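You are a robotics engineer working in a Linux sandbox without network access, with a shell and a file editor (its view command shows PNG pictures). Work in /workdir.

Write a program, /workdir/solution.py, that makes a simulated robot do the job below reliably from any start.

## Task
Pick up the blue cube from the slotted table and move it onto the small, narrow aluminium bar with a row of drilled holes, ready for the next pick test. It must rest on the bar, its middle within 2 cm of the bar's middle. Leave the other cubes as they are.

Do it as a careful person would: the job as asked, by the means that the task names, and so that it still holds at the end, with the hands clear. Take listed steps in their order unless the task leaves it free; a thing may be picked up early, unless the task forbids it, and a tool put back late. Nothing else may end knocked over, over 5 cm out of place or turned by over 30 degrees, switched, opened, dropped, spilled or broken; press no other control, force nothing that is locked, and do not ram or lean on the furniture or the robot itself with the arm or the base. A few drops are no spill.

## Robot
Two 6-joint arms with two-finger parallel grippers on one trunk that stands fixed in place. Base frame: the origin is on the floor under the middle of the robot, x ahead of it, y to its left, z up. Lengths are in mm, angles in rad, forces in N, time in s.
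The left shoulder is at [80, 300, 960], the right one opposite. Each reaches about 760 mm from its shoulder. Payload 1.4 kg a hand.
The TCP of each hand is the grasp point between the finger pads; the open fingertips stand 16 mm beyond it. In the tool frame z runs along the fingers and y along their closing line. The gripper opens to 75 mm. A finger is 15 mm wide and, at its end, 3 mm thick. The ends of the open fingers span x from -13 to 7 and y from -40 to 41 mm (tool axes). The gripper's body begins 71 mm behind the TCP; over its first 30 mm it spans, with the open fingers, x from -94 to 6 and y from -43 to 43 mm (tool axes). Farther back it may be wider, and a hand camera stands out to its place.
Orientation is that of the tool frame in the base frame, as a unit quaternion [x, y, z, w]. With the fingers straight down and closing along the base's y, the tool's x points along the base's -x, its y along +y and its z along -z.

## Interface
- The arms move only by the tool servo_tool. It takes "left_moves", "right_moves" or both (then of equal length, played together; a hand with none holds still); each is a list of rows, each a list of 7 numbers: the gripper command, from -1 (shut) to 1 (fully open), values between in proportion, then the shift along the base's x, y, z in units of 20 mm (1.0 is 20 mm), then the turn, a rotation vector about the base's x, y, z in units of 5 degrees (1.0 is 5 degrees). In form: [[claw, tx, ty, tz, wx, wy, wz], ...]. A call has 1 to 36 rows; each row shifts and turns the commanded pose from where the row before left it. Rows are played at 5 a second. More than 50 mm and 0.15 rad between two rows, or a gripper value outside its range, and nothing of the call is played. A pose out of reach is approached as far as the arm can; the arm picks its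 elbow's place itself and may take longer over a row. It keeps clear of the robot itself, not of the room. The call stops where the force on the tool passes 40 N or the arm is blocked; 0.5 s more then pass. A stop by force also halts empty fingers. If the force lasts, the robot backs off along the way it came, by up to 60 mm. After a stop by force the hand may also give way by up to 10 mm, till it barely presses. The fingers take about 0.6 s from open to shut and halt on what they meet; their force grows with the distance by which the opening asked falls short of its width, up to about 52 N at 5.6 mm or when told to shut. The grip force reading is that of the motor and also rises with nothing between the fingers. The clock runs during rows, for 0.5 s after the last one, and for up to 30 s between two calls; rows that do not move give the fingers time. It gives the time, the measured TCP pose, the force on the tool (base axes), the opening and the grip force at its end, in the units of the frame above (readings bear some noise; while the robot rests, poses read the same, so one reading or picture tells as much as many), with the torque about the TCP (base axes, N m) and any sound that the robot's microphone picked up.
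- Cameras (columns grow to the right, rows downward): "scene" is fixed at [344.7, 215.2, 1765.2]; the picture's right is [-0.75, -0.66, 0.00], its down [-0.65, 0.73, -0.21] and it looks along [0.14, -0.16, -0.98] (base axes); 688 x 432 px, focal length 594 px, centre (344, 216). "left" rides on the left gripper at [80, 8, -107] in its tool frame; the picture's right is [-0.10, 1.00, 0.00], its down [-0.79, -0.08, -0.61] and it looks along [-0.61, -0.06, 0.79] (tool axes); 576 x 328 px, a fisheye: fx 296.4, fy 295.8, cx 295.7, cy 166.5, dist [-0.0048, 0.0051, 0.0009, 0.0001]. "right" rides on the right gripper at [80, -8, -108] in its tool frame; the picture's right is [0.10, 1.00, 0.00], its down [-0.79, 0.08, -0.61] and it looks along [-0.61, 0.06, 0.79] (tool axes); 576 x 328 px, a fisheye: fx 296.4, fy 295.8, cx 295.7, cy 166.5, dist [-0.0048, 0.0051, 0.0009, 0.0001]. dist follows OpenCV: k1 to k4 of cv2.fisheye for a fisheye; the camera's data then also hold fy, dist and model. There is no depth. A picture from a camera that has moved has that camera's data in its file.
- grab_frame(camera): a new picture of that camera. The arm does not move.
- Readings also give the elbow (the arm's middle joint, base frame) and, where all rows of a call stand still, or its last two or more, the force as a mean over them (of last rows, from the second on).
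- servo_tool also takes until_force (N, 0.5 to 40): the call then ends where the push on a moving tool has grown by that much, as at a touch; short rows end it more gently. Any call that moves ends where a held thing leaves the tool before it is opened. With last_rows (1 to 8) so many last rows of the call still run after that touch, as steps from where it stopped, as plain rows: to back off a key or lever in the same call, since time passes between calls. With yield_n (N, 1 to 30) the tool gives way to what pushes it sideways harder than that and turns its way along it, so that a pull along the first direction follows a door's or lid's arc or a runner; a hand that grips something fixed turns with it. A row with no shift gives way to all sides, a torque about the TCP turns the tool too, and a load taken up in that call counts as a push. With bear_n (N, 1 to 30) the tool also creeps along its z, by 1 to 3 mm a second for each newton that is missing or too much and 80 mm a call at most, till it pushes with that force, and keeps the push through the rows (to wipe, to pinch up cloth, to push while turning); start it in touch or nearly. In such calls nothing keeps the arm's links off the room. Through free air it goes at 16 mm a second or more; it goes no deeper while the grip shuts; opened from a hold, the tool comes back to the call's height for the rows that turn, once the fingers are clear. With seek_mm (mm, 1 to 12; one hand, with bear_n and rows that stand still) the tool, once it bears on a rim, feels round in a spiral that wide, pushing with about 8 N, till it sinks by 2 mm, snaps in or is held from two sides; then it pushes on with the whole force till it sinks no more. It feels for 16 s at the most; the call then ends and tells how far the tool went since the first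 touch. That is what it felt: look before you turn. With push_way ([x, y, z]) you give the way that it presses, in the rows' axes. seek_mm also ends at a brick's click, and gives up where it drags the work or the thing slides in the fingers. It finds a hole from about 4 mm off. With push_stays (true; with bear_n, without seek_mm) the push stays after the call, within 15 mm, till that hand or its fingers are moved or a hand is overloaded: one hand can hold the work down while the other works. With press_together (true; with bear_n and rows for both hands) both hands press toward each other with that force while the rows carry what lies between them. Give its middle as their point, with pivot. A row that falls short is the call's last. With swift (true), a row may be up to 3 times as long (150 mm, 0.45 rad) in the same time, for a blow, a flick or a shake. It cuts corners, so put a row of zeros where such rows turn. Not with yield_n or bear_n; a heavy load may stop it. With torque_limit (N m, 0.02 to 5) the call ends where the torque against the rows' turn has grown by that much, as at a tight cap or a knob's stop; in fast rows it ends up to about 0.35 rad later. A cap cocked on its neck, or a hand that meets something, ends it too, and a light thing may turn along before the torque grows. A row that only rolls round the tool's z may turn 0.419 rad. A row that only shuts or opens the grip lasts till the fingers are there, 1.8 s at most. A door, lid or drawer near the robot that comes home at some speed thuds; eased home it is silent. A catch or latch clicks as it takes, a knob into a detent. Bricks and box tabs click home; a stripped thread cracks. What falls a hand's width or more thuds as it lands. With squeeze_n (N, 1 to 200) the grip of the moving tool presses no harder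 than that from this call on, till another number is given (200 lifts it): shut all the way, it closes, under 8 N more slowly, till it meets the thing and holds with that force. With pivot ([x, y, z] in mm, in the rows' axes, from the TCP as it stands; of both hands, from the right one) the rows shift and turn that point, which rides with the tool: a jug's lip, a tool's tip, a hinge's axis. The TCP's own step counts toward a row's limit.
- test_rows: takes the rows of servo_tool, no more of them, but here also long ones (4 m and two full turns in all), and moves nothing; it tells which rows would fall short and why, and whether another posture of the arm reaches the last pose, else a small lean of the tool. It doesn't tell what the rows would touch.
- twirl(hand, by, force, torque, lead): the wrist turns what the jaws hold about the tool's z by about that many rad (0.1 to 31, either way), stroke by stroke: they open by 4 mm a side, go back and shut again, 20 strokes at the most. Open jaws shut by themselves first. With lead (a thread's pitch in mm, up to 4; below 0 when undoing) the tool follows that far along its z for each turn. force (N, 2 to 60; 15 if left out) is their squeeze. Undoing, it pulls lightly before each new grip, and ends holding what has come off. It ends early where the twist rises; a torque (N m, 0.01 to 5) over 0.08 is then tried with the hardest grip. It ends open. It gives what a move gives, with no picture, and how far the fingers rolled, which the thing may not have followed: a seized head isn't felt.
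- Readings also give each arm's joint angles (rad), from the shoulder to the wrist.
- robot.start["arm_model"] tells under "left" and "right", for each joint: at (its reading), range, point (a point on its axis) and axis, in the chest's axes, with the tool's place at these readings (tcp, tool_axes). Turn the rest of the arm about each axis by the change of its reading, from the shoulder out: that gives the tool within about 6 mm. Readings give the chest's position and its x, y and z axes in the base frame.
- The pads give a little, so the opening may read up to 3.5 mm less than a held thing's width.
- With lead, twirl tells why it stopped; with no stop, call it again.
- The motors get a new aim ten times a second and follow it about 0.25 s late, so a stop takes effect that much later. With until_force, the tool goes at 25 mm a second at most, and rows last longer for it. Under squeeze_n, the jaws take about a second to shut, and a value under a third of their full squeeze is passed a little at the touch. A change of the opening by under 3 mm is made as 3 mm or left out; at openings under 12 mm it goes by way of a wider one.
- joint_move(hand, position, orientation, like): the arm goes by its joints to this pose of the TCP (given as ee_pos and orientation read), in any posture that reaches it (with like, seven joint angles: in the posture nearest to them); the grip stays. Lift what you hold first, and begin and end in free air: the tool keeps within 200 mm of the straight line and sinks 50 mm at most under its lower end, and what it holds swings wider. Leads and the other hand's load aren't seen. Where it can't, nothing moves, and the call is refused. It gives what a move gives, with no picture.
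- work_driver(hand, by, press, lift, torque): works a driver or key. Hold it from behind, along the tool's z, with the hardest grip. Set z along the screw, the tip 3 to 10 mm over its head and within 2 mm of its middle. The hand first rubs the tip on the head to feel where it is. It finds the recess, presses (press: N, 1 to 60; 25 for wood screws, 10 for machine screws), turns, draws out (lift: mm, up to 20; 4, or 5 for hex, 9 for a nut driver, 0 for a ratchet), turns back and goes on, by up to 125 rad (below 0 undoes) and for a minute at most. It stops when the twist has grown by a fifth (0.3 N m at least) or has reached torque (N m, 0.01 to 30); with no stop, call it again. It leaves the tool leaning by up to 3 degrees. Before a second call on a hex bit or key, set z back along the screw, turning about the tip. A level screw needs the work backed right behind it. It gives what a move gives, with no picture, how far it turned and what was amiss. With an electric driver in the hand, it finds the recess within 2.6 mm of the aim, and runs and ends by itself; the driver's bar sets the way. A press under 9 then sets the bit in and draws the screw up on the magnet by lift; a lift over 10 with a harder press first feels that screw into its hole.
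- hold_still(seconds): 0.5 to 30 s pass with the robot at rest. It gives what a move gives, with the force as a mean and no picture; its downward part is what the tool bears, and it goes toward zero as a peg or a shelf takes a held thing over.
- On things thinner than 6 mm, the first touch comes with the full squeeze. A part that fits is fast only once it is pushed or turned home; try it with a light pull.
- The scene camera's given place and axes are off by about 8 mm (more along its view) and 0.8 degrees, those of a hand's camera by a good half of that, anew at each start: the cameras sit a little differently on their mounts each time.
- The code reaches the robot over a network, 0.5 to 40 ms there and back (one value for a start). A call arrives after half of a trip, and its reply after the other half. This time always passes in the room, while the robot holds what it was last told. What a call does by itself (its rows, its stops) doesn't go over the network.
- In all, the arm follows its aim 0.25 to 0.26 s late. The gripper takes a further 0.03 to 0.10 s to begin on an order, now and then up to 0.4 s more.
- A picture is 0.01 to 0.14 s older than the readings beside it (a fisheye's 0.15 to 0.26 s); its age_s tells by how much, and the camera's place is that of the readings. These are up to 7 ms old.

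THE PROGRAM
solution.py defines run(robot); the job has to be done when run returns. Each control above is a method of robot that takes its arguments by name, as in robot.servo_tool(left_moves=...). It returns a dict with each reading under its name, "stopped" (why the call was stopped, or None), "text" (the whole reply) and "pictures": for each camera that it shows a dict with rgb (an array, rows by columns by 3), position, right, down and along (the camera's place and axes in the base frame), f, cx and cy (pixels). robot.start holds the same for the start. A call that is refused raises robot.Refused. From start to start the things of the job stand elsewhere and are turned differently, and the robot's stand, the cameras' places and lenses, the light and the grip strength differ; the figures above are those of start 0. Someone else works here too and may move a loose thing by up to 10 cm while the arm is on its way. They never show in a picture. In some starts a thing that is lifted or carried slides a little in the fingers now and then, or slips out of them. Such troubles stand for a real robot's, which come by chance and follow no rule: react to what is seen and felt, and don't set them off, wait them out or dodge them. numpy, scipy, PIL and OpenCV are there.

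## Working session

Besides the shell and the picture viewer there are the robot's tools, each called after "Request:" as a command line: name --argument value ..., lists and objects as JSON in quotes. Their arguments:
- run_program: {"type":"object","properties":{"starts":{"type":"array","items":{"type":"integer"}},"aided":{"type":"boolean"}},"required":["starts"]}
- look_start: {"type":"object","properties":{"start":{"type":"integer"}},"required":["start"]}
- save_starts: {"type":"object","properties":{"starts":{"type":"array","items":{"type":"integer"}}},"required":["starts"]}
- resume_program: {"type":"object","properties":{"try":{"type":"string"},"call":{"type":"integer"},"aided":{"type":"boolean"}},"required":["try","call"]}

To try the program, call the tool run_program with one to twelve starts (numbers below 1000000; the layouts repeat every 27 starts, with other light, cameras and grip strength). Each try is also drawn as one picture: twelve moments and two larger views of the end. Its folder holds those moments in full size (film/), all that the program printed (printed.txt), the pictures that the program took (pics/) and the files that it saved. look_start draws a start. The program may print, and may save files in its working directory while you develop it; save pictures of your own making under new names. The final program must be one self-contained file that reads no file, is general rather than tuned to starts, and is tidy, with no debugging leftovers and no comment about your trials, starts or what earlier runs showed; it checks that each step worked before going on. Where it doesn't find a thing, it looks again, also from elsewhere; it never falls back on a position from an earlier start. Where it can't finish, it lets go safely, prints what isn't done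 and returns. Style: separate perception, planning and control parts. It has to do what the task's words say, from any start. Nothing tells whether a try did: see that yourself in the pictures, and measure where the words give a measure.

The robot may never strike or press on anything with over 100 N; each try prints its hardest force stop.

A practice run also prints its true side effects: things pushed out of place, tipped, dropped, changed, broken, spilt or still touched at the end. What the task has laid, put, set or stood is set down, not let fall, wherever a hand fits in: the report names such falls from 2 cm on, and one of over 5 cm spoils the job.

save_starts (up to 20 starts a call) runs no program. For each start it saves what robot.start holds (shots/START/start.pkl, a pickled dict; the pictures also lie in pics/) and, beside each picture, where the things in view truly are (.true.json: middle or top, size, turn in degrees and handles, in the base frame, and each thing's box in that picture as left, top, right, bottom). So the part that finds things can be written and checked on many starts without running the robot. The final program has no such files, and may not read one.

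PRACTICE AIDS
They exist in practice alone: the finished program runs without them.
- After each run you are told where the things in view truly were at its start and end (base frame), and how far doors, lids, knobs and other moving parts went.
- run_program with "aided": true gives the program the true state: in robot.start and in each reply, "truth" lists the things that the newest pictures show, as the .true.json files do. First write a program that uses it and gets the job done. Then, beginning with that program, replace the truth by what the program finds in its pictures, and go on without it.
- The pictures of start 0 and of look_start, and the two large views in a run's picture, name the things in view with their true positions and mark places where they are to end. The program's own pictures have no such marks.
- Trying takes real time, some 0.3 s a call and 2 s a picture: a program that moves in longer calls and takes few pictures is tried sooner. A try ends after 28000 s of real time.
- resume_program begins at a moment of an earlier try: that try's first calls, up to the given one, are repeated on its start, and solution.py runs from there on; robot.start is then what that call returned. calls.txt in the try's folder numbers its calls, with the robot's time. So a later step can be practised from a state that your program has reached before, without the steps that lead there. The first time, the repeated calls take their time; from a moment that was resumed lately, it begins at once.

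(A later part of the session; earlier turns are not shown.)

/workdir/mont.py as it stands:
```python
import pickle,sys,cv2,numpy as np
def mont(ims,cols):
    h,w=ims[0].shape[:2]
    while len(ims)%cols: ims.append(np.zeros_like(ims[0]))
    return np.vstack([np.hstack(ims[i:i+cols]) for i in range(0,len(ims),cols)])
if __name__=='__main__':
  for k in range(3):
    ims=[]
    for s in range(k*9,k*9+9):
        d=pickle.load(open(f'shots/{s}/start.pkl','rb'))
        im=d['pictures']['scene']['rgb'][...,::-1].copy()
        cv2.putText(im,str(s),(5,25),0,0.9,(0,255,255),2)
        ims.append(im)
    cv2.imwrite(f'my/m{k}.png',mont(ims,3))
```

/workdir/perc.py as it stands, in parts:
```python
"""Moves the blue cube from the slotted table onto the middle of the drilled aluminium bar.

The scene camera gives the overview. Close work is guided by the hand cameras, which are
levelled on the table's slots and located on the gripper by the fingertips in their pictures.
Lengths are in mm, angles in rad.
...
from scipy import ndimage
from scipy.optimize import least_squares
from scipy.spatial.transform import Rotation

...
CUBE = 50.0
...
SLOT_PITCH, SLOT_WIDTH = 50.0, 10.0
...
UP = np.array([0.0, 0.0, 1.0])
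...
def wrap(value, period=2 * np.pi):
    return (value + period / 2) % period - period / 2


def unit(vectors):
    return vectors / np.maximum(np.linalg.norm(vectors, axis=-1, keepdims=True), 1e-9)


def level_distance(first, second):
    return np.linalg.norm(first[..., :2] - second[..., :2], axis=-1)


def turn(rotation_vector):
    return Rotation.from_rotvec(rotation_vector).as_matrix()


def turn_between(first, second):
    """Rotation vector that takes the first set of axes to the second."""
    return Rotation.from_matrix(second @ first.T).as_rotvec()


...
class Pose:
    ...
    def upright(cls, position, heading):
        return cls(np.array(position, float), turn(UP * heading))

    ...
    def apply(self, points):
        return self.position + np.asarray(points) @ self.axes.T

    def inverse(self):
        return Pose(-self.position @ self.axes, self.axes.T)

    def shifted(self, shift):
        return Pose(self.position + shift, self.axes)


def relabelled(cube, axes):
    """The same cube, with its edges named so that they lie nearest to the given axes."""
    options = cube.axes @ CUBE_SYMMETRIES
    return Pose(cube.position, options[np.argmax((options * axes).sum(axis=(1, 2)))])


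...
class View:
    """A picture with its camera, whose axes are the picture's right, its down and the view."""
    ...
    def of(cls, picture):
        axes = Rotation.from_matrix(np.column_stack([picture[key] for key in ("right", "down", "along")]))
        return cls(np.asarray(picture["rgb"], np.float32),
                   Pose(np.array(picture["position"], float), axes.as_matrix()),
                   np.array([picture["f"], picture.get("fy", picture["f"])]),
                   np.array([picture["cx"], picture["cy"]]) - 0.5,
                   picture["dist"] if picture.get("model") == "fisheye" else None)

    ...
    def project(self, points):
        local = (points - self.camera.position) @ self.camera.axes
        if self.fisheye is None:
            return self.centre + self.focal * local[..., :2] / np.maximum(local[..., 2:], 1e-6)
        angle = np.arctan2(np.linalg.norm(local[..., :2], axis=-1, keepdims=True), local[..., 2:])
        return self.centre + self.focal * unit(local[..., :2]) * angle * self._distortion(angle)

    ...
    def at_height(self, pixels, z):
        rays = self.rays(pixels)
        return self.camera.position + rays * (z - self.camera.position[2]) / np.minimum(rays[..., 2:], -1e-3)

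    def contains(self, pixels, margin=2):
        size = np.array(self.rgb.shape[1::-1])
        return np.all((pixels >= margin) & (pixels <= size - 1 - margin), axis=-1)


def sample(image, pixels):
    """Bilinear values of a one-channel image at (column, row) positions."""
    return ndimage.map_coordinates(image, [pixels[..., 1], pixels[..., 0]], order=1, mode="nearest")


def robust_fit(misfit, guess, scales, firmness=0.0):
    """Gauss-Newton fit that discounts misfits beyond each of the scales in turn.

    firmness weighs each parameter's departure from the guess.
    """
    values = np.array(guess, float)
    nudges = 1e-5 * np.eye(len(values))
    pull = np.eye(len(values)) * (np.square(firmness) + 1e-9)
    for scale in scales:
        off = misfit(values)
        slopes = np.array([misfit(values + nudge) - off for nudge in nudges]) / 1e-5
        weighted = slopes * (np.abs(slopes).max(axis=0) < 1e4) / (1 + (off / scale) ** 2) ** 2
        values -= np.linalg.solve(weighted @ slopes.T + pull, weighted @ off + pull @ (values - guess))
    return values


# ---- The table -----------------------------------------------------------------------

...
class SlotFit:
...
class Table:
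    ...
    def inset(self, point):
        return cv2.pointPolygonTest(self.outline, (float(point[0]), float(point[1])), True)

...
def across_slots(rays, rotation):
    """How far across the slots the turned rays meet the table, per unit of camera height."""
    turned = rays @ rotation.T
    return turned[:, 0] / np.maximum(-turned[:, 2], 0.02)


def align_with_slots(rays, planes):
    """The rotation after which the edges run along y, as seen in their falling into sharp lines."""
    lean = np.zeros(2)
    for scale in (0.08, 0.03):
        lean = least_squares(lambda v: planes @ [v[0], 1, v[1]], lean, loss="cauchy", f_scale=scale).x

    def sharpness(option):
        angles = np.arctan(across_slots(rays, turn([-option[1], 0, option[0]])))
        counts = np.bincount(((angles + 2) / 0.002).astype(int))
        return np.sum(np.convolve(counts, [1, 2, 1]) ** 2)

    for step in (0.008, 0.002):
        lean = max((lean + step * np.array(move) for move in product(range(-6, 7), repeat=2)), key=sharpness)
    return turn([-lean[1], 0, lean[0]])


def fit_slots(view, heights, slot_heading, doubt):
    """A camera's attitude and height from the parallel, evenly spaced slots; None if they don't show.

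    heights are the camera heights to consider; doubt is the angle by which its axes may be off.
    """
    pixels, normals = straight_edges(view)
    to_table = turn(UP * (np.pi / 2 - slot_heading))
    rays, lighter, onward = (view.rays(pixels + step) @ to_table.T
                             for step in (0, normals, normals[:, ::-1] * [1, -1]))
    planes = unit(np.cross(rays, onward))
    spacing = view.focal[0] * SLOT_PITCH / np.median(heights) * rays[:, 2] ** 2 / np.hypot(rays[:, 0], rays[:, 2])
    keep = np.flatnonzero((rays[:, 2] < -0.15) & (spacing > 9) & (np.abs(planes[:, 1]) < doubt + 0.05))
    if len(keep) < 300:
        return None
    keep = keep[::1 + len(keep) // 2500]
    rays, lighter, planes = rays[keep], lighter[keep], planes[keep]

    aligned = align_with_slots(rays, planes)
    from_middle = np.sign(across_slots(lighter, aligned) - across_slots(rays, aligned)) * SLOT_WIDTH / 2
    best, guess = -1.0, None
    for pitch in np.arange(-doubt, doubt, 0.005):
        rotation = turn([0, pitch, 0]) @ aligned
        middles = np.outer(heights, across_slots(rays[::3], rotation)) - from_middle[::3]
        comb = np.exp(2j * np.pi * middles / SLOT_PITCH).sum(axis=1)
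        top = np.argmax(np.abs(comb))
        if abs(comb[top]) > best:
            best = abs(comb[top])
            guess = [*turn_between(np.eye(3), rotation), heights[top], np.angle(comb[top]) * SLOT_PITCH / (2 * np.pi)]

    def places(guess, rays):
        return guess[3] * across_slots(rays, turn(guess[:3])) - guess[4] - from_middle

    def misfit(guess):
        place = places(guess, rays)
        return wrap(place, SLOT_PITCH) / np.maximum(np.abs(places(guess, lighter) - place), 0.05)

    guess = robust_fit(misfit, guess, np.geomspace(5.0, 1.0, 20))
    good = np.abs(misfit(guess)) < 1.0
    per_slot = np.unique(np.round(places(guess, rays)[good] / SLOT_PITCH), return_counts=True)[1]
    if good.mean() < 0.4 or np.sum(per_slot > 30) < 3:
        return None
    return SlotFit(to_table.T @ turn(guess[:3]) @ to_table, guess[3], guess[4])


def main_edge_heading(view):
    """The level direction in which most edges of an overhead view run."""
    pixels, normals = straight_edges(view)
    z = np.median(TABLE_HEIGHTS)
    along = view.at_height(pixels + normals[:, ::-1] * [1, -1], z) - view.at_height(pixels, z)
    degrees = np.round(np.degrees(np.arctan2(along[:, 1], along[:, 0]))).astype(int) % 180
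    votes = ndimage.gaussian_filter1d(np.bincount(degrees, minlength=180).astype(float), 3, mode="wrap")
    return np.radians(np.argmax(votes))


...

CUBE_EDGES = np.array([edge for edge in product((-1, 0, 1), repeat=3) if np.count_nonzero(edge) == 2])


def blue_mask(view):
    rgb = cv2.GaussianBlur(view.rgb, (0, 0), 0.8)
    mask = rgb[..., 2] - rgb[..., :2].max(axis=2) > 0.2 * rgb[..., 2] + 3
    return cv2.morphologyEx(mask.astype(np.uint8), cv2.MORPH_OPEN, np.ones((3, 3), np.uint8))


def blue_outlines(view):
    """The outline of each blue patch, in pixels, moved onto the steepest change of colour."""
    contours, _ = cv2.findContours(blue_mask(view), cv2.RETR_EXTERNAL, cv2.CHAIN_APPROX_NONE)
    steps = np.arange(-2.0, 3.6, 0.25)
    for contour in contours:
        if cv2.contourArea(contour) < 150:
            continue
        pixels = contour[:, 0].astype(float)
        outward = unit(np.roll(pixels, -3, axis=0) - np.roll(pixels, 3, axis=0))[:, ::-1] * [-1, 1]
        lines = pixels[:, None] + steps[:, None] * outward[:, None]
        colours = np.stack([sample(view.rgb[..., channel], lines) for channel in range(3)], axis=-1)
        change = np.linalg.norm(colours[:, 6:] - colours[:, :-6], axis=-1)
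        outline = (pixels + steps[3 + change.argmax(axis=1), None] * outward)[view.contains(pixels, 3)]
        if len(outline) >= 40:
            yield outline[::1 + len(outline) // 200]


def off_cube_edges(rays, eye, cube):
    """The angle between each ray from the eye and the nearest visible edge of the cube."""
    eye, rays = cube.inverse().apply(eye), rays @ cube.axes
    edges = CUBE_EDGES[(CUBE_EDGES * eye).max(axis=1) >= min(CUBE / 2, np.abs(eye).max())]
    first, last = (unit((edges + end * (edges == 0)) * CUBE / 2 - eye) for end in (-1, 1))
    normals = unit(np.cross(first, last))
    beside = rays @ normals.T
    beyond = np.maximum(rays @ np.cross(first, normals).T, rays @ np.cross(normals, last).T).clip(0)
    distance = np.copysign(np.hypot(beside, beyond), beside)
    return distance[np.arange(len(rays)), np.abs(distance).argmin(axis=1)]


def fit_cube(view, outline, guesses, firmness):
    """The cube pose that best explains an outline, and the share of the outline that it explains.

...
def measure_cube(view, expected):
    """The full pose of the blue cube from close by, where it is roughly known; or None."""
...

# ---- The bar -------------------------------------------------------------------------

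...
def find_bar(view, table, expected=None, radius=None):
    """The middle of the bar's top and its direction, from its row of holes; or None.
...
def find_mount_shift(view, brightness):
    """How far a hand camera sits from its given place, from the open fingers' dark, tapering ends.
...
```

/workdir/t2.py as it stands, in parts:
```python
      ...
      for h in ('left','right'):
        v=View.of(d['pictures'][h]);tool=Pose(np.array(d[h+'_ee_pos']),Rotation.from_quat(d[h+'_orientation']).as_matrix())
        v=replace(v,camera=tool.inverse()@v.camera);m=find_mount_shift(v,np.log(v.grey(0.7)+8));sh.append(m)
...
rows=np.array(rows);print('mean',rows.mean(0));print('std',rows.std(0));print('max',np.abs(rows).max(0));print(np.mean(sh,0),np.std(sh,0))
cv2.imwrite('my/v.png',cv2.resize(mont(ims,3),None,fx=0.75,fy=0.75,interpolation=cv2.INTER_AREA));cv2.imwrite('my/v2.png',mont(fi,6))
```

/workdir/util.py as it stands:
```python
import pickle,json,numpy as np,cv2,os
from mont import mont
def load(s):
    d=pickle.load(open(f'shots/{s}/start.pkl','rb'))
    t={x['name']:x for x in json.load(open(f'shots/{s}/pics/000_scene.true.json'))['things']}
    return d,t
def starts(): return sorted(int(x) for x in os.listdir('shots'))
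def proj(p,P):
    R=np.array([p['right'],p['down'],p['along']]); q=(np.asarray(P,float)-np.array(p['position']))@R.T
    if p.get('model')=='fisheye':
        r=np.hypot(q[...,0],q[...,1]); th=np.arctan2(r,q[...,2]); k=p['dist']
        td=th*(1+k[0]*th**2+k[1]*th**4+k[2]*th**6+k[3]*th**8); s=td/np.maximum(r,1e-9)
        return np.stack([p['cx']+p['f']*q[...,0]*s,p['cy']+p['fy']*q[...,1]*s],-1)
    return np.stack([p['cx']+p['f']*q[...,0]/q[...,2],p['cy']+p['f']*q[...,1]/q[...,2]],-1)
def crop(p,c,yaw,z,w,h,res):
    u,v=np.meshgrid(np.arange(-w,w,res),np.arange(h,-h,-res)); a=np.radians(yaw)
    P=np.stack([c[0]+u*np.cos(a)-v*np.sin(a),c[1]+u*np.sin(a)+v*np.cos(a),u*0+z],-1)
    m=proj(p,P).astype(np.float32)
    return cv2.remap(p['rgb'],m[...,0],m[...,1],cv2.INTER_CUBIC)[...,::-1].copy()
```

```bash
cd /workdir; python3 - <<'E'
p='src/b_perc.py';s=open(p).read()
a=s.index('    spacing = view.focal[0]');b=s.index('def main_edge_heading')
s=s[:a]+'''    spacing = view.focal[0] * SLOT_PITCH / np.median(heights) * rays[:, 2] ** 2 / np.hypot(rays[:, 0], rays[:, 2])
    grey = view.grey(0.6)
    rib, slot, next_rib = (sample(grey, pixels + normals * part * spacing[:, None]) for part in (0.15, -0.1, -0.45))
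    keep = np.flatnonzero((rays[:, 2] < -0.15) & (spacing > 9) & (np.abs(planes[:, 1]) < doubt + 0.05)
                          & (next_rib - slot > 0.3 * (rib - slot)))
    if len(keep) < 300:
        return None
    keep = keep[::1 + len(keep) // 2000]
    rays, lighter, planes = rays[keep], lighter[keep], planes[keep]

    aligned = align_with_slots(rays, planes)
    from_middle = np.sign(across_slots(lighter, aligned) - across_slots(rays, aligned)) * SLOT_WIDTH / 2

    def places(fit, directions):
        return fit[3] * across_slots(directions, turn(fit[:3])) - fit[4] - from_middle

    def pixels_off(fit):
        place = places(fit, rays)
        return wrap(place, SLOT_PITCH) / np.maximum(np.abs(places(fit, lighter) - place), 0.05)

    def fit_from(pitch):
        rotation = turn([0, pitch, 0]) @ aligned
        middles = np.outer(heights, across_slots(rays, rotation)) - from_middle
        comb = np.exp(2j * np.pi * middles / SLOT_PITCH).sum(axis=1)
        top = np.argmax(np.abs(comb))
        guess = [*turn_between(np.eye(3), rotation), heights[top], np.angle(comb[top]) * SLOT_PITCH / (2 * np.pi)]
        return robust_fit(pixels_off, guess, np.geomspace(4.0, 1.0, 12))

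    best = min(map(fit_from, np.arange(-doubt, doubt, 0.025)), key=lambda fit: np.minimum(pixels_off(fit) ** 2, 1).sum())
    good = np.abs(pixels_off(best)) < 1.0
    per_slot = np.unique(np.round(places(best, rays)[good] / SLOT_PITCH), return_counts=True)[1]
    if (good.mean() < 0.5 or np.sum(per_slot > 30) < 3 or not heights.min() < best[3] < heights.max()
            or np.linalg.norm(best[:3]) > 1.5 * doubt):
        return None
    return SlotFit(to_table.T @ turn(best[:3]) @ to_table, best[3], best[4])


'''+s[b:]
s=s.replace('''    lean = np.zeros(2)
    for scale in (0.08, 0.03):
        lean = least_squares(lambda v: planes @ [v[0], 1, v[1]], lean, loss="cauchy", f_scale=scale).x
''','''    lean = robust_fit(lambda slant: planes @ [slant[0], 1, slant[1]], np.zeros(2), np.geomspace(0.2, 0.05, 8))
''')
open(p,'w').write(s)
p='src/a_head.py';s=open(p).read();s=s.replace('from scipy.optimize import least_squares\n','');open(p,'w').write(s)
E
cat src/a_head.py src/b_perc.py > perc.py; python3 t2.py
cat > t4.py <<'E'
from util import *
from perc import *
import time
np.set_printoptions(precision=1,suppress=True,linewidth=200,legacy='1.25')
for s in (0,1,22):
  d,T=load(s);m=None
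  for tag,c,r,rd in pickle.load(open(f'runs/003_start{s}/log.pkl','rb')):
    if c=='scene' or tag in('down5','down-5','down-10'): continue
    if m is None:
        v=View.of(d['pictures'][c]);tool=Pose(np.array(d[c+'_ee_pos']),Rotation.from_quat(d[c+'_orientation']).as_matrix());mt=tool.inverse()@v.camera
        m=find_mount_shift(replace(v,camera=mt),np.log(v.grey(0.7)+8))
    v=View.of(r['pictures'][c]);t0=time.time();h=v.camera.position[2]-850
    f=fit_slots(v,np.geomspace(max(h-40,15),h+40,50),np.pi/2,0.17);t1=time.time()
    if f is None: print(tag,h,None);continue
    read=v.camera@mt.inverse();tool=Pose(read.position,f.correction@read.axes);cam=tool@mt.shifted(m);dz=850+f.height-cam.position[2];tool=tool.shifted(UP*dz);v=replace(v,camera=tool@mt.shifted(m))
    t={x['name']:x for x in r['truth']};C=t['blue cube'];B=T['drilled aluminium bar']
    cu=measure_cube(v,Pose.upright(np.array(C['centre'])+[8,8,0],np.radians(C['yaw']+5)));t2=time.time()
    tb=Table(850,np.pi/2,None,None);b=find_bar(v,tb,Pose.upright(B['centre'],np.radians(B['yaw'])),18)
    print(s,tag.ljust(6),np.degrees(turn_between(np.eye(3),f.correction)),round(dz,1),'cube',None if cu is None else f"{cu.position-C['centre']} {np.degrees(turn_between(turn(UP*np.radians(C['yaw'])),cu.axes))} hold {(tool.inverse()@cu).position}",'bar',None if b is None else b.position[:2]-B['centre'][:2],np.round([t1-t0,t2-t1],1))
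E
python3 t4.py
```

```text
mean [19.5 -4.   0.   0.3 -0.1  0.   0.  -0.2  0.1  0.1  0.1  0.3]
std [11.5  8.9  0.5  5.4  5.8  0.9  2.1  0.9  0.5  0.   0.   0. ]
max [39.  18.7  1.2 10.7 12.   2.3  5.8  2.8  1.3  0.2  0.1  0.5]
[ 1.2 -0.4 -1.2] [4.  3.2 5.3]
0 high   [-2.6  4.3  1.8] -5.5 cube [ -0.5 -10.    0.1] [ 0.4  1.4 -0. ] hold [ -4.1  -8.1 131.7] bar [-1.3 -9.8] [0.2 0.1]
0 hover  [-2.5  4.3  1.5] -5.2 cube [ 2.2 -7.9 -1.7] [ 0.3  1.8 -0.5] hold [-5.2 -3.7 84.3] bar [ 0.4 -7.2] [0.1 0.1]
0 near   [-2.6  4.2  1.5] -5.2 cube [ 0.5 -6.6 -0.1] [3.  4.  4.3] hold [-2.1 -3.1 53.1] bar [ 0.  -7.5] [0.1 0.1]
0 at     [-2.7  4.3  1.5] -6.0 cube [-1.5 -6.7  0.9] [2.7 1.4 4.7] hold [ 0.8 -7.4  6.3] bar [ 0.1 -7.7] [0.2 0.1]
0 shut   [-2.7  4.3  1.5] -5.8 cube [-2.8 -5.4  2.9] [4.6 4.3 6.5] hold [2.8 2.3 2.7] bar [-0.  -7.7] [0.2 0.1]
0 lift   [-2.8  4.2  1.6] -6.2 cube [ 0.7 -8.7 -1.8] [-0.7 -0.7 -1.3] hold [ 1.3 -0.2  7.9] bar [-0.7 -8.1] [0.2 0.1]
0 before [-4.3  3.2  1.6] -3.6 cube [0.6 1.1 2.8] [2.6 5.  6.3] hold [2.6 2.2 3.4] bar None [0.1 0.1]
0 over   [-4.4  3.   1.5] -4.9 cube [ 2.5 -5.1 -2. ] [-2.7 -2.2 -1.6] hold [ 1.4 -0.2  7.8] bar [ 0.8 -4.6] [0.2 0.1]
0 down20 [-4.3  3.2  1.5] -3.6 cube [ 3.6 -4.4 -0.4] [-2.4 -1.  -0.9] hold [1.3 0.  7.6] bar [ 1.4 -4. ] [0.2 0.1]
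0 down10 [-4.3  3.2  1.6] -3.9 cube [ 2.2 -5.1 -0.2] [-2.3 -0.8 -0.9] hold [ 1.5 -0.   7.4] bar [ 1.  -4.5] [0.1 0.1]
0 down0  [-4.3  3.3  1.5] -4.1 cube [ 2.3 -5.  -0.7] [-2.1 -1.  -1.2] hold [ 1.7 -0.1  7.2] bar [ 1.4 -4.6] [0.2 0.1]
0 open   [-4.3  3.3  1.5] -3.3 cube [ 2.5 -5.4 -0.8] [ 0.1 -0.2 -0.3] hold [-0.7 -0.7  5.8] bar [ 1.3 -5.1] [0.2 0.1]
0 back   [-4.3  3.3  1.4] -4.5 cube [ 3.2 -3.7 -1.1] [ 0.4  1.7 -0. ] hold [-3.6  4.9 60.9] bar [ 1.5 -3.6] [0.1 0.1]
0 away   [-4.4  2.9  1.3] -4.4 cube [ 3.9 -0.8 -1.9] [ 1.3 -0.6  2.2] hold [-46.   13.5 167.4] bar [ 1.3 -0.7] [0.2 0.1]
1 high   [-1.1  5.6 -3.2] -5.5 cube [ 4.9  8.2 -2.3] [0.5 0.2 0.3] hold [-37.6  -0.1 134.3] bar [3.8 7.5] [0.2 0.1]
1 hover  [-1.1  5.4 -2.2] -3.1 cube [ 3.4  7.1 -1.6] [ 1.1 -0.3  0.1] hold [-25.5   0.9  85.7] bar [2.4 6.9] [0.1 0.1]
1 near   [-1.1  5.2 -2.3] -3.6 cube [ 2.4  8.  -1.3] [ 0.5 -0.1  0.1] hold [-17.3   2.7  57.7] bar [1.4 8.2] [0.2 0.1]
1 at     [-1.4  5.4 -2.3] -4.8 cube [ 2.5  8.7 -0.9] [ 0.3 -0.   0. ] hold [-9.2  2.2 11.3] bar [1.5 9.5] [0.2 0.1]
1 shut   [-1.4  5.3 -2.3] -5.4 cube [0.4 6.4 3.4] [-7.   6.5  0.9] hold [-7.2 -0.2  6.1] bar [1.5 8.7] [0.2 0.1]
1 lift   [-1.4  5.2 -2.3] -6.2 cube [2.1 6.6 0.7] [-5.   4.6  0.6] hold [-8.1 -0.5  8.1] bar [1.3 7.7] [0.2 0.1]
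1 before [-3.   3.6 -2.1] -7.2 cube [-2.8 15.6 -2. ] [-1.7  2.4  0.4] hold [-8.3 -0.5 13.3] bar [-5.3 15.4] [0.2 0.2]
1 over   [-2.8  3.5 -2.2] -6.7 cube [-1.5 15.1 -1.1] [-1.   1.9  0.4] hold [-8.3 -0.3 13.2] bar [-2.2 14.4] [0.2 0.1]
1 down20 [-2.9  3.7 -2.1] -6.4 cube [-0.8 14.3 -1.2] [-0.6  1.2  0.1] hold [-8.4 -0.4 13.5] bar [-2.6 13. ] [0.2 0.1]
1 down10 [-2.9  3.7 -2.2] -6.5 cube [-1.9 15.5 -0.6] [-0.6  1.2  0.1] hold [-8.2 -0.4 13.3] bar [-3.6 14.4] [0.2 0.1]
1 down0  [-2.9  3.6 -2.2] -6.6 cube [-2.2 15.7 -1.2] [-0.9  1.6  0.4] hold [-8.3 -0.3 13.4] bar [-3.7 14.6] [0.2 0.1]
1 open   [-3.   3.6 -2.3] -7.1 cube [-2.1 15.3 -1.5] [ 0.3 -0.2  0.3] hold [-8.4 -0.1  5.9] bar [-3.7 14.3] [0.1 0.1]
1 back   [-3.   3.7 -2.3] -8.4 cube [-1.8 15.5 -2.1] [-0.2  0.5  0.3] hold [-20.1   1.5  57.7] bar [-1. 18.] [0.2 0.1]
1 away   [-2.9  3.5 -2.3] -7.6 cube [-2.2 16.7 -3.2] [-0.5  1.2  0.5] hold [-91.2   5.7 153.8] bar [-5.1 14.3] [0.2 0.1]
22 high   [ 0.7  0.5 -1.8] -3.3 cube [ 3.  -4.8 -1.1] [ 1.   2.4 -0.2] hold [ 25.9  -1.3 137.5] bar [ 1.3 -3.7] [0.1 0.1]
22 hover  [ 0.7  0.5 -2. ] -3.0 cube [ 3.1 -2.6 -0.6] [-0.6 -1.4 -0.1] hold [16.6  0.9 88.4] bar [ 2.2 -1.4] [0.2 0.1]
22 near   [ 0.6  0.4 -2.1] -3.4 cube [ 2.4 -3.3 -0.7] [-0.6 -0.6 -0.2] hold [ 3.3 -1.  53.8] bar [ 1.3 -2.2] [0.2 0.1]
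22 at     [ 0.7  0.5 -2. ] -3.5 cube [ 1.3 -0.7  0.8] [1.1 0.7 6. ] hold [ 3.2  1.1 12. ] bar [ 1.7 -2.5] [0.1 0.1]
22 shut   [ 0.7  0.5 -2.1] -3.9 cube [18.  86.6 61. ] [ -5.5 -17.9  33.8] hold [-16.6  88.  -48.8] bar [ 1.6 -2.5] [0.1 0.1]
22 lift   [ 0.6  0.4 -2.1] -4.2 cube [ 1.4 -2.   0.1] [-0.6 -0.3 -0.9] hold [ 2.9 -0.4 13.1] bar [ 0.7 -1.4] [0.1 0.1]
22 before [ 0.1  0.3 -1.9] -0.2 cube [ 2.1 -1.7  0.1] [-0.4  0.9 -0. ] hold [ 2.8 -0.2 13.2] bar [ 1.  -0.4] [0.1 0.1]
22 over   [ 0.   0.2 -2. ] 0.1 cube [ 2.3 -1.9  0. ] [-1.  -0.4 -0.1] hold [ 2.8 -0.3 13.1] bar [ 1.7 -1.2] [0.1 0.1]
22 down20 [ 0.   0.3 -2. ] 0.1 cube [ 2.3 -1.3  0.7] [-1.  -0.6  0.4] hold [ 2.9 -0.1 13. ] bar [ 1.  -1.1] [0.1 0.1]
22 down10 [ 0.   0.2 -2. ] -0.3 cube [ 2.  -1.7  0.7] [-1.  -1.1  0.7] hold [ 2.8  0.  12.6] bar [ 1.1 -1.6] [0.1 0.1]
22 down0  [ 0.   0.3 -2.1] 0.3 cube [0.9 1.  0.2] [ 0.1 -0.2  7.3] hold [ 4.9  2.6 11.2] bar [ 1.5 -2.1] [0.1 0.1]
22 open   [ 0.1  0.3 -2. ] 0.1 cube [-3.3  4.8  1. ] [-0.4 -0.9 14.4] hold [6.2 5.1 7.7] bar [ 2.  -3.2] [0.1 0.1]
22 back   [ 0.   0.2 -1.9] -0.9 cube [-7.2  6.8  3.3] [ 1.7  3.2 16.9] hold [ 6.1  6.6 58.1] bar [ 0.6 -3.4] [0.1 0.1]
22 away   [-0.1 -0.1 -2. ] -1.0 cube [-1.3 -1.5 -2.9] [-3.7 -9.5 -0.1] hold [ -6.9   4.3 178.9] bar [ 0.8 -1.2] [0.1 0.1]
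```

```bash
cd /workdir; cat > t5.py <<'E'
from util import *
from perc import *
ims=[]
for s,tags in ((0,('near','at','shut','before')),(1,('shut','lift')),(22,('at','shut','down0','open','back','away'))):
  for tag,c,r,rd in pickle.load(open(f'runs/003_start{s}/log.pkl','rb')):
    if c=='scene' or tag not in tags: continue
    v=View.of(r['pictures'][c]);im=(255*(v.rgb[...,::-1]/255)**0.6).astype(np.uint8);im=cv2.resize(im,None,fx=2,fy=2)
    for o in blue_outlines(v):
        for q in o: cv2.circle(im,tuple(np.round(q*2+0.5).astype(int).tolist()),1,(0,0,255),-1)
    im=im[:480,400:800].copy();cv2.putText(im,f'{s}{tag}',(5,25),0,0.7,(0,255,255),2);ims.append(im)
cv2.imwrite('my/v.png',mont(ims,4))
E
python3 t5.py
```

```text
(no output)
```

View /workdir/my/v.png

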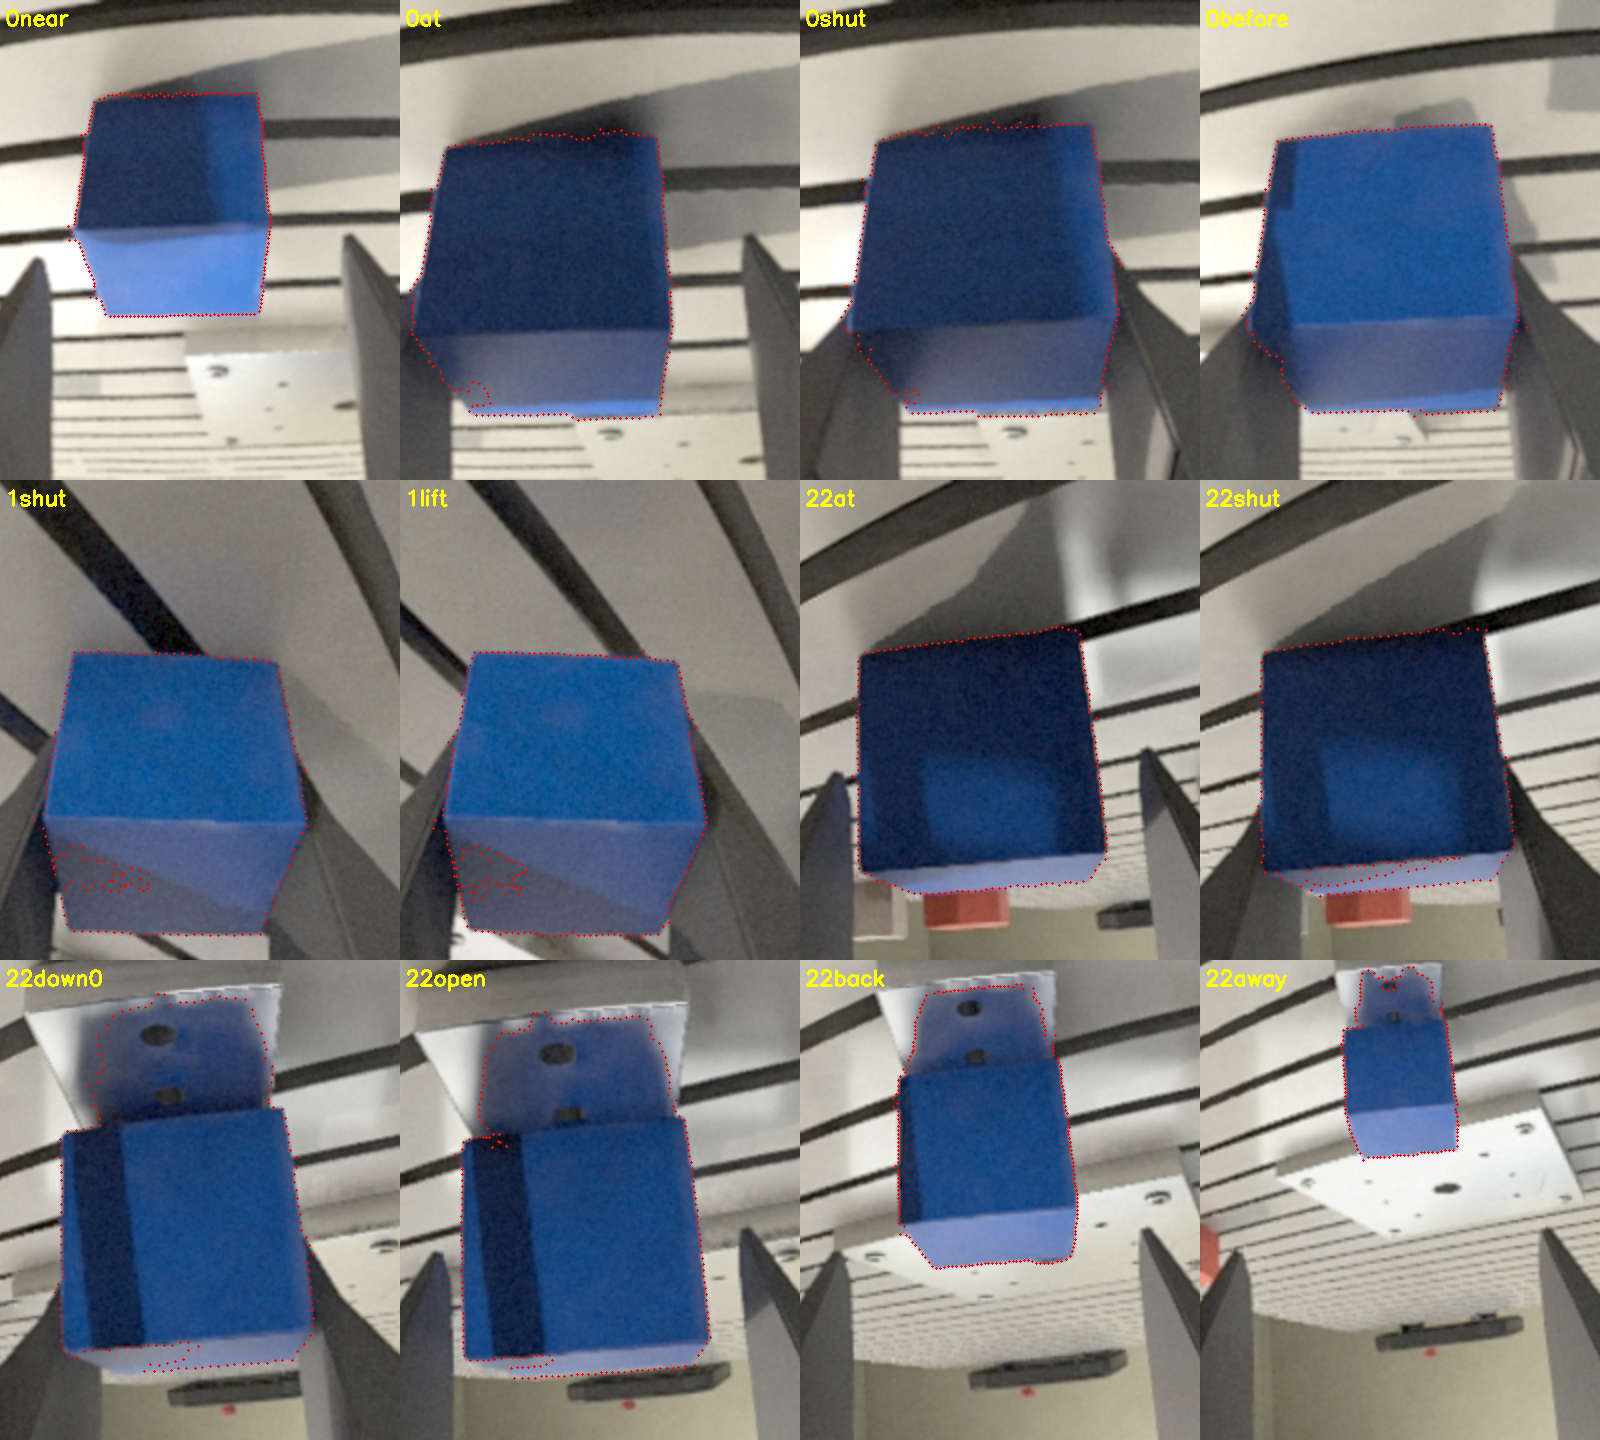

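```bash
cd /workdir; python3 - <<'E'
p='src/b_perc.py';s=open(p).read()
a=s.index('CUBE_EDGES = ');b=s.index('# ---- The bar ---')
s=s[:a]+'''CUBE_EDGES = np.array([edge for edge in product((-1, 0, 1), repeat=3) if np.count_nonzero(edge) == 2])

# How firmly a fit keeps to its guess: shifts along the cube's axes, then turns about them.
AT_KNOWN_HEIGHT = np.array([0.02, 0.02, 10, 2000, 2000, 2])
UPRIGHT = np.array([0.02, 0.02, 0.02, 500, 500, 2])
BETWEEN_JAWS = np.array([0.02, 0.1, 0.02, 300, 10, 300])
ANY_WAY = np.array([0.02, 0.02, 0.02, 5, 5, 2])


def blue_mask(view):
    rgb = cv2.GaussianBlur(view.rgb, (0, 0), 0.8)
    mask = rgb[..., 2] - rgb[..., :2].max(axis=2) > 0.2 * rgb[..., 2] + 3
    return cv2.morphologyEx(mask.astype(np.uint8), cv2.MORPH_OPEN, np.ones((3, 3), np.uint8))


def steepest_change(view, pixels, normals, reach):
    """How far along its normal from each pixel the colour changes most, and by how much."""
    steps = np.arange(-reach - 1, reach + 1.1, 0.25)
    lines = pixels[:, None] + steps[:, None] * normals[:, None]
    strips = lines + np.multiply.outer([-1.5, 0, 1.5], normals[:, None, ::-1] * [1, -1])
    colours = np.stack([sample(view.rgb[..., channel], strips).mean(axis=0) for channel in range(3)], axis=-1)
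    change = np.linalg.norm(colours[:, 8:] - colours[:, :-8], axis=-1)
    return steps[4 + change.argmax(axis=1)], change.max(axis=1)


def blue_outlines(view):
    """The outline of each blue patch, in pixels."""
    for contour in cv2.findContours(blue_mask(view), cv2.RETR_EXTERNAL, cv2.CHAIN_APPROX_NONE)[0]:
        pixels = contour[:, 0].astype(float)
        outward = unit(np.roll(pixels, -3, axis=0) - np.roll(pixels, 3, axis=0))[:, ::-1] * [-1, 1]
        keep = np.flatnonzero(view.contains(pixels, 3))[::1 + len(pixels) // 200]
        if cv2.contourArea(contour) > 150 and len(keep) > 30:
            pixels, outward = pixels[keep] + outward[keep], outward[keep]
            yield pixels + steepest_change(view, pixels, outward, 2)[0][:, None] * outward


def visible_edges(cube, eye):
    """Both ends of each edge of the faces that are clearly turned to the eye."""
    local = cube.inverse().apply(eye)
    edges = CUBE_EDGES[(CUBE_EDGES * local).max(axis=1) >= min(CUBE / 2 + 5, np.abs(local).max())]
    return [cube.apply((edges + end * (edges == 0)) * CUBE / 2) for end in (-1, 1)]


def adjusted(pose, change):
    return pose @ Pose(change[:3], turn(change[3:]))


def fit_to_outline(view, outline, guess, firmness):
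    """The change to the guess that brings the cube's edges nearest to an outline."""
    eye, rays = view.camera.position, view.rays(outline)

    def pixels_off(change):
        first, last = (unit(ends - eye) for ends in visible_edges(adjusted(guess, change), eye))
        normals = unit(np.cross(first, last))
        beside = rays @ normals.T
        beyond = np.maximum(rays @ np.cross(first, normals).T, rays @ np.cross(normals, last).T).clip(0)
        angles = np.copysign(np.hypot(beside, beyond), beside)
        return view.focal[0] * angles[np.arange(len(rays)), np.abs(angles).argmin(axis=1)]

    return robust_fit(pixels_off, np.zeros(6), np.geomspace(15.0, 2.0, 14), firmness)


def fit_to_edges(view, guess, change, firmness):
    """Draws the cube's edges onto those in the picture; gives the pose and the share that is borne out."""
    for reach in (4, 4, 3, 3):
        cube = adjusted(guess, change)
        first, last = (cube.inverse().apply(ends) for ends in visible_edges(cube, view.camera.position))
        points, onward = (np.vstack([first + (last - first) * (part + lead) for part in np.linspace(0.1, 0.9, 12)])
                          for lead in (0, 0.01))
        pixels = view.project(cube.apply(points))
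        normals = unit(view.project(cube.apply(onward)) - pixels)[:, ::-1] * [1, -1]
        offsets, strength = steepest_change(view, pixels, normals, reach)
        usable = (strength > 5) & view.contains(pixels)

        def pixels_off(change):
            moved = view.project(adjusted(guess, change).apply(points)) - pixels
            return usable * ((moved * normals).sum(axis=1) - offsets)

        change = robust_fit(pixels_off, change, (reach, 2.0, 1.5), firmness)
    return adjusted(guess, change), np.mean(usable & (np.abs(pixels_off(change)) < 1.2))


def fit_cube(view, outline, guesses, firmness):
    """The best cube pose for a blue patch, and how well the picture bears it out, from 0 to 1."""
    blue = blue_mask(view)
    body = 0.4 * CUBE * np.array(list(product((-1, -0.3, 0.3, 1), repeat=3)))
    fits = []
    for guess in guesses:
        cube, share = fit_to_edges(view, guess, fit_to_outline(view, outline, guess, firmness), firmness)
        fits.append((cube, share * min(1.0, sample(blue, view.project(cube.apply(body))).mean() / 0.8)))
    return best_fit(fits)


def best_fit(fits):
    return max(fits, key=lambda fit: fit[1], default=(None, 0.0))


def find_cube(view, table, support=0.0):
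    """The blue cube seen from afar, taken to stand upright that high over the table; or None."""
    z = table.z + support + CUBE / 2
    fits = []
    for outline in blue_outlines(view):
        spots = view.at_height(outline, z)
        middle = spots.mean(axis=0)
        if table.inset(middle) > -150 and 0.4 * CUBE < level_distance(spots, middle).mean() < 1.5 * CUBE:
            guesses = [Pose.upright(middle, heading) for heading in np.radians([0, 30, 60])]
            fits.append(fit_cube(view, outline, guesses, AT_KNOWN_HEIGHT))
    cube, quality = best_fit(fits)
    return Pose.upright([*cube.position[:2], z], cube.heading) if quality > 0.4 else None


def outlines_near(view, position, radius):
    """Each cube-sized blue outline near a position, with its middle at the same distance."""
    eye = view.camera.position
    for outline in blue_outlines(view):
        spots = eye + np.linalg.norm(position - eye) * view.rays(outline)
        middle = spots.mean(axis=0)
        size = np.linalg.norm(spots - middle, axis=1).mean()
        if np.linalg.norm(middle - position) < radius and 0.3 * CUBE < size < 1.5 * CUBE:
            yield outline, middle


def measure_resting_cube(view, expected):
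    """The blue cube's pose from close by, upright unless it clearly leans on something; or None."""
    upright, leaning = [], []
    for outline, middle in outlines_near(view, expected.position, 3 * CUBE):
        guesses = [Pose.upright(middle, expected.heading + yaw) for yaw in np.radians([-30, 0, 30])]
        upright.append(fit_cube(view, outline, [Pose.upright(expected.position, expected.heading), *guesses], UPRIGHT))
        if upright[-1][1] < 0.8:
            leaning.append(fit_cube(view, outline, [expected, *guesses], ANY_WAY))
    cube, quality = best_fit([(Pose.upright(cube.position, cube.heading), quality) for cube, quality in upright]
                             + [(cube, quality - 0.15) for cube, quality in leaning])
    return relabelled(cube, turn(UP * expected.heading)) if quality > 0.5 else None


def measure_held_cube(view, expected):
    """The pose of the cube between the jaws, which close along its y; or None."""
    guesses = [expected @ Pose(np.zeros(3), turn([0, pitch, 0])) for pitch in (0, -0.3, 0.3)]
    cube, quality = best_fit(fit_cube(view, outline, [*guesses, Pose(middle, expected.axes)], BETWEEN_JAWS)
                             for outline, middle in outlines_near(view, expected.position, CUBE))
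    return cube if quality > 0.5 else None


'''+s[b:]
a=s.index('def robust_fit');b=s.index('# ---- The table ---')
s=s[:a]+'''def robust_fit(misfit, start, scales, firmness=0.0):
    """Gauss-Newton fit that discounts misfits beyond each of the scales in turn.

    firmness draws each parameter toward zero.
    """
    values = np.array(start, float)
    nudges = 1e-5 * np.eye(len(values))
    pull = np.eye(len(values)) * (np.square(firmness) + 1e-9)
    for scale in scales:
        off = misfit(values)
        slopes = np.array([misfit(values + nudge) - off for nudge in nudges]) / 1e-5
        smooth = np.abs(slopes).max(axis=0) < 1e4
        weighted = slopes * smooth / (1 + (off / scale) ** 2) ** 2
        values -= np.linalg.lstsq(weighted @ slopes.T + pull, weighted @ off + pull @ values, rcond=None)[0]
    return values


'''+s[b:]
open(p,'w').write(s)
s=open('t4.py').read()
s=s.replace("cu=measure_cube(v,Pose.upright(np.array(C['centre'])+[8,8,0],np.radians(C['yaw']+5)))","""ex=Pose.upright(np.array(C['centre'])+[8,8,0],np.radians(C['yaw']+5))
    if rd[c+'_grip_width']>60: cu=measure_resting_cube(v,ex)
    else:
        y=tool.axes[:,1];x=unit(np.cross(y,UP));cu=measure_held_cube(v,Pose(tool.position,np.column_stack([x,y,np.cross(x,y)])));cu=cu and relabelled(cu,ex.axes)
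    0""")
open('t4.py','w').write(s)
E
cat src/a_head.py src/b_perc.py > perc.py; python3 t2.py; python3 t4.py | cut -c1-10,28-150 | grep -v -e down20 -e down10 -e over
```

```text
mean [19.5 -4.   0.   0.3 -0.2  0.4  0.  -0.1  0.1  0.1  0.1  0.4]
std [11.5  8.9  0.5  5.4  5.7  1.1  1.9  0.8  0.5  0.   0.   0. ]
max [39.  18.7  1.2 10.2 11.7  2.7  4.7  2.5  1.3  0.2  0.1  0.5]
[ 1.2 -0.4 -1.2] [4.  3.2 5.3]
0 high   [5.5 cube [ -0.  -10.3  -1.2] [ 0.   0.  -0.3] hold [ -4.   -8.2 133.1] bar [-1.3 -9.8] [0.2 0.1]
0 near   [5.2 cube [ 1.1 -8.1 -1.2] [ 0.   0.  -0.5] hold [-2.1 -4.5 54.4] bar [ 0.  -7.5] [0.2 0.1]
0 at     [6.0 cube [ 0.2 -8.6 -0.2] [ 0.   0.  -0.5] hold [-0.3 -9.2  8.1] bar [ 0.1 -7.7] [0.2 0.2]
0 shut   [5.8 cube [-0.9 -7.8  1.2] [-2.8 -1.4 -1.4] hold [1.9 0.1 5.2] bar [-0.  -7.7] [0.2 0.1]
0 lift   [6.2 cube [ 0.7 -9.  -1.6] [-2.7  0.4 -1.6] hold [ 1.1 -0.4  7.7] bar [-0.7 -8.1] [0.2 0.1]
0 before [3.6 cube [ 3.4 -2.4 -0.5] [-4.2 -0.1 -1.3] hold [ 1.2 -0.6  8. ] bar None [0.2 0.1]
0 down0  [4.1 cube [ 2.9 -5.5 -1.1] [-4.3 -1.3 -1.4] hold [ 1.3 -0.5  7.8] bar [ 1.4 -4.6] [0.2 0.1]
0 open   [3.3 cube [ 2.6 -5.4 -0.8] [ 0.   0.  -0.2] hold [-0.8 -0.6  5.9] bar [ 1.3 -5.1] [0.2 0.1]
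0 back   [4.5 cube [ 3.2 -3.7 -1.5] [0.  0.  0.1] hold [-3.4  5.  61.2] bar [ 1.5 -3.6] [0.2 0.1]
0 away   [4.4 cube [ 4.6 -1.4 -3.1] [0.  0.  0.4] hold [-46.1  13.1 168.8] bar [ 1.3 -0.7] [0.2 0.1]
1 high   [5.5 cube [ 5.   8.1 -2.5] [ 0.   0.  -0.2] hold [-37.5  -0.3 134.5] bar [3.8 7.5] [0.2 0.1]
1 near   [3.6 cube [ 2.5  8.1 -1.6] [ 0.   0.  -0.1] hold [-17.3   2.7  57.9] bar [1.4 8.2] [0.2 0.1]
1 at     [4.8 cube [ 2.3  8.4 -1. ] [ 0.   0.  -0.1] hold [-8.9  2.1 11.4] bar [1.5 9.5] [0.2 0.1]
1 shut   [5.4 cube [ 1.8  8.3 -1.3] [ 7.2 -1.5 -0.3] hold [-8.2 -0.4 11.2] bar [1.5 8.7] [0.2 0.1]
1 lift   [6.2 cube [ 2.6  7.8 -1.4] [ 2.5  2.7 -0.1] hold [-8.8 -0.4 10.5] bar [1.3 7.7] [0.2 0.1]
1 before [7.2 cube [-2.7 15.6 -2. ] [-2.1  3.2  0.2] hold [-8.5 -0.5 13.4] bar [-5.3 15.4] [0.2 0.1]
1 down0  [6.6 cube [-2.  15.7 -1.2] [-1.2  2.1  0. ] hold [-8.5 -0.4 13.4] bar [-3.7 14.6] [0.2 0.1]
1 open   [7.1 cube [-2.2 15.3 -1.6] [0.  0.  0.2] hold [-8.3 -0.1  6. ] bar [-3.7 14.3] [0.2 0.1]
1 back   [8.4 cube [-2.  15.4 -2.2] [0.  0.  0.3] hold [-19.9   1.5  57.7] bar [-1. 18.] [0.2 0.1]
1 away   [7.6 cube [-2.5 16.3 -3.4] [0.  0.  0.4] hold [-90.8   5.6 153.8] bar [-5.1 14.3] [0.2 0.1]
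22 high   -3.3 cube [ 3.4 -5.  -1.8] [ 0.   0.  -0.5] hold [ 26.1  -1.3 138.3] bar [ 1.3 -3.7] [0.1 0.1]
22 near   -3.4 cube [ 2.3 -3.4 -0.6] [ 0.   0.  -0.5] hold [ 3.2 -1.1 53.7] bar [ 1.3 -2.2] [0.2 0.1]
22 at     -3.5 cube [ 2.2 -3.7 -0.1] [ 0.   0.  -0.5] hold [ 2.1 -1.1 14. ] bar [ 1.7 -2.5] [0.2 0.1]
22 shut   -3.9 cube [ 1.5 -3.4  0.2] [ 0.  -0.5 -1. ] hold [ 2.8 -0.6 13.3] bar [ 1.6 -2.5] [0.2 0.1]
22 lift   -4.2 cube [ 1.4 -2.1 -0. ] [-0.1 -0.6 -1. ] hold [ 2.9 -0.6 13.3] bar [ 0.7 -1.4] [0.2 0.1]
22 before -0.2 cube [ 2.1 -2.   0.1] [-0.1  0.6 -0.7] hold [ 2.8 -0.5 13.3] bar [ 1.  -0.4] [0.2 0.1]
22 down0  0.3 cube [ 2.3 -2.9 -0.1] [-0.5 -0.5 -1.7] hold [ 2.9 -0.4 13.2] bar [ 1.5 -2.1] [0.1 0.1]
22 open   0.1 cube [-1.3  2.3  1.1] [ 0.   0.  10.4] hold [4.1 3.6 9.4] bar [ 2.  -3.2] [0.1 0.5]
22 back   -0.9 cube [ 2.5 -4.3 -1. ] [ 0.   0.  -0.2] hold [-1.2 -0.1 69.8] bar [ 0.6 -3.4] [0.2 0.1]
22 away   -1.0 cube [ 2.8 -3.1 -2.8] [ 0.   0.  -0.2] hold [-10.3   4.4 181.7] bar [ 0.8 -1.2] [0.2 0.1]
```

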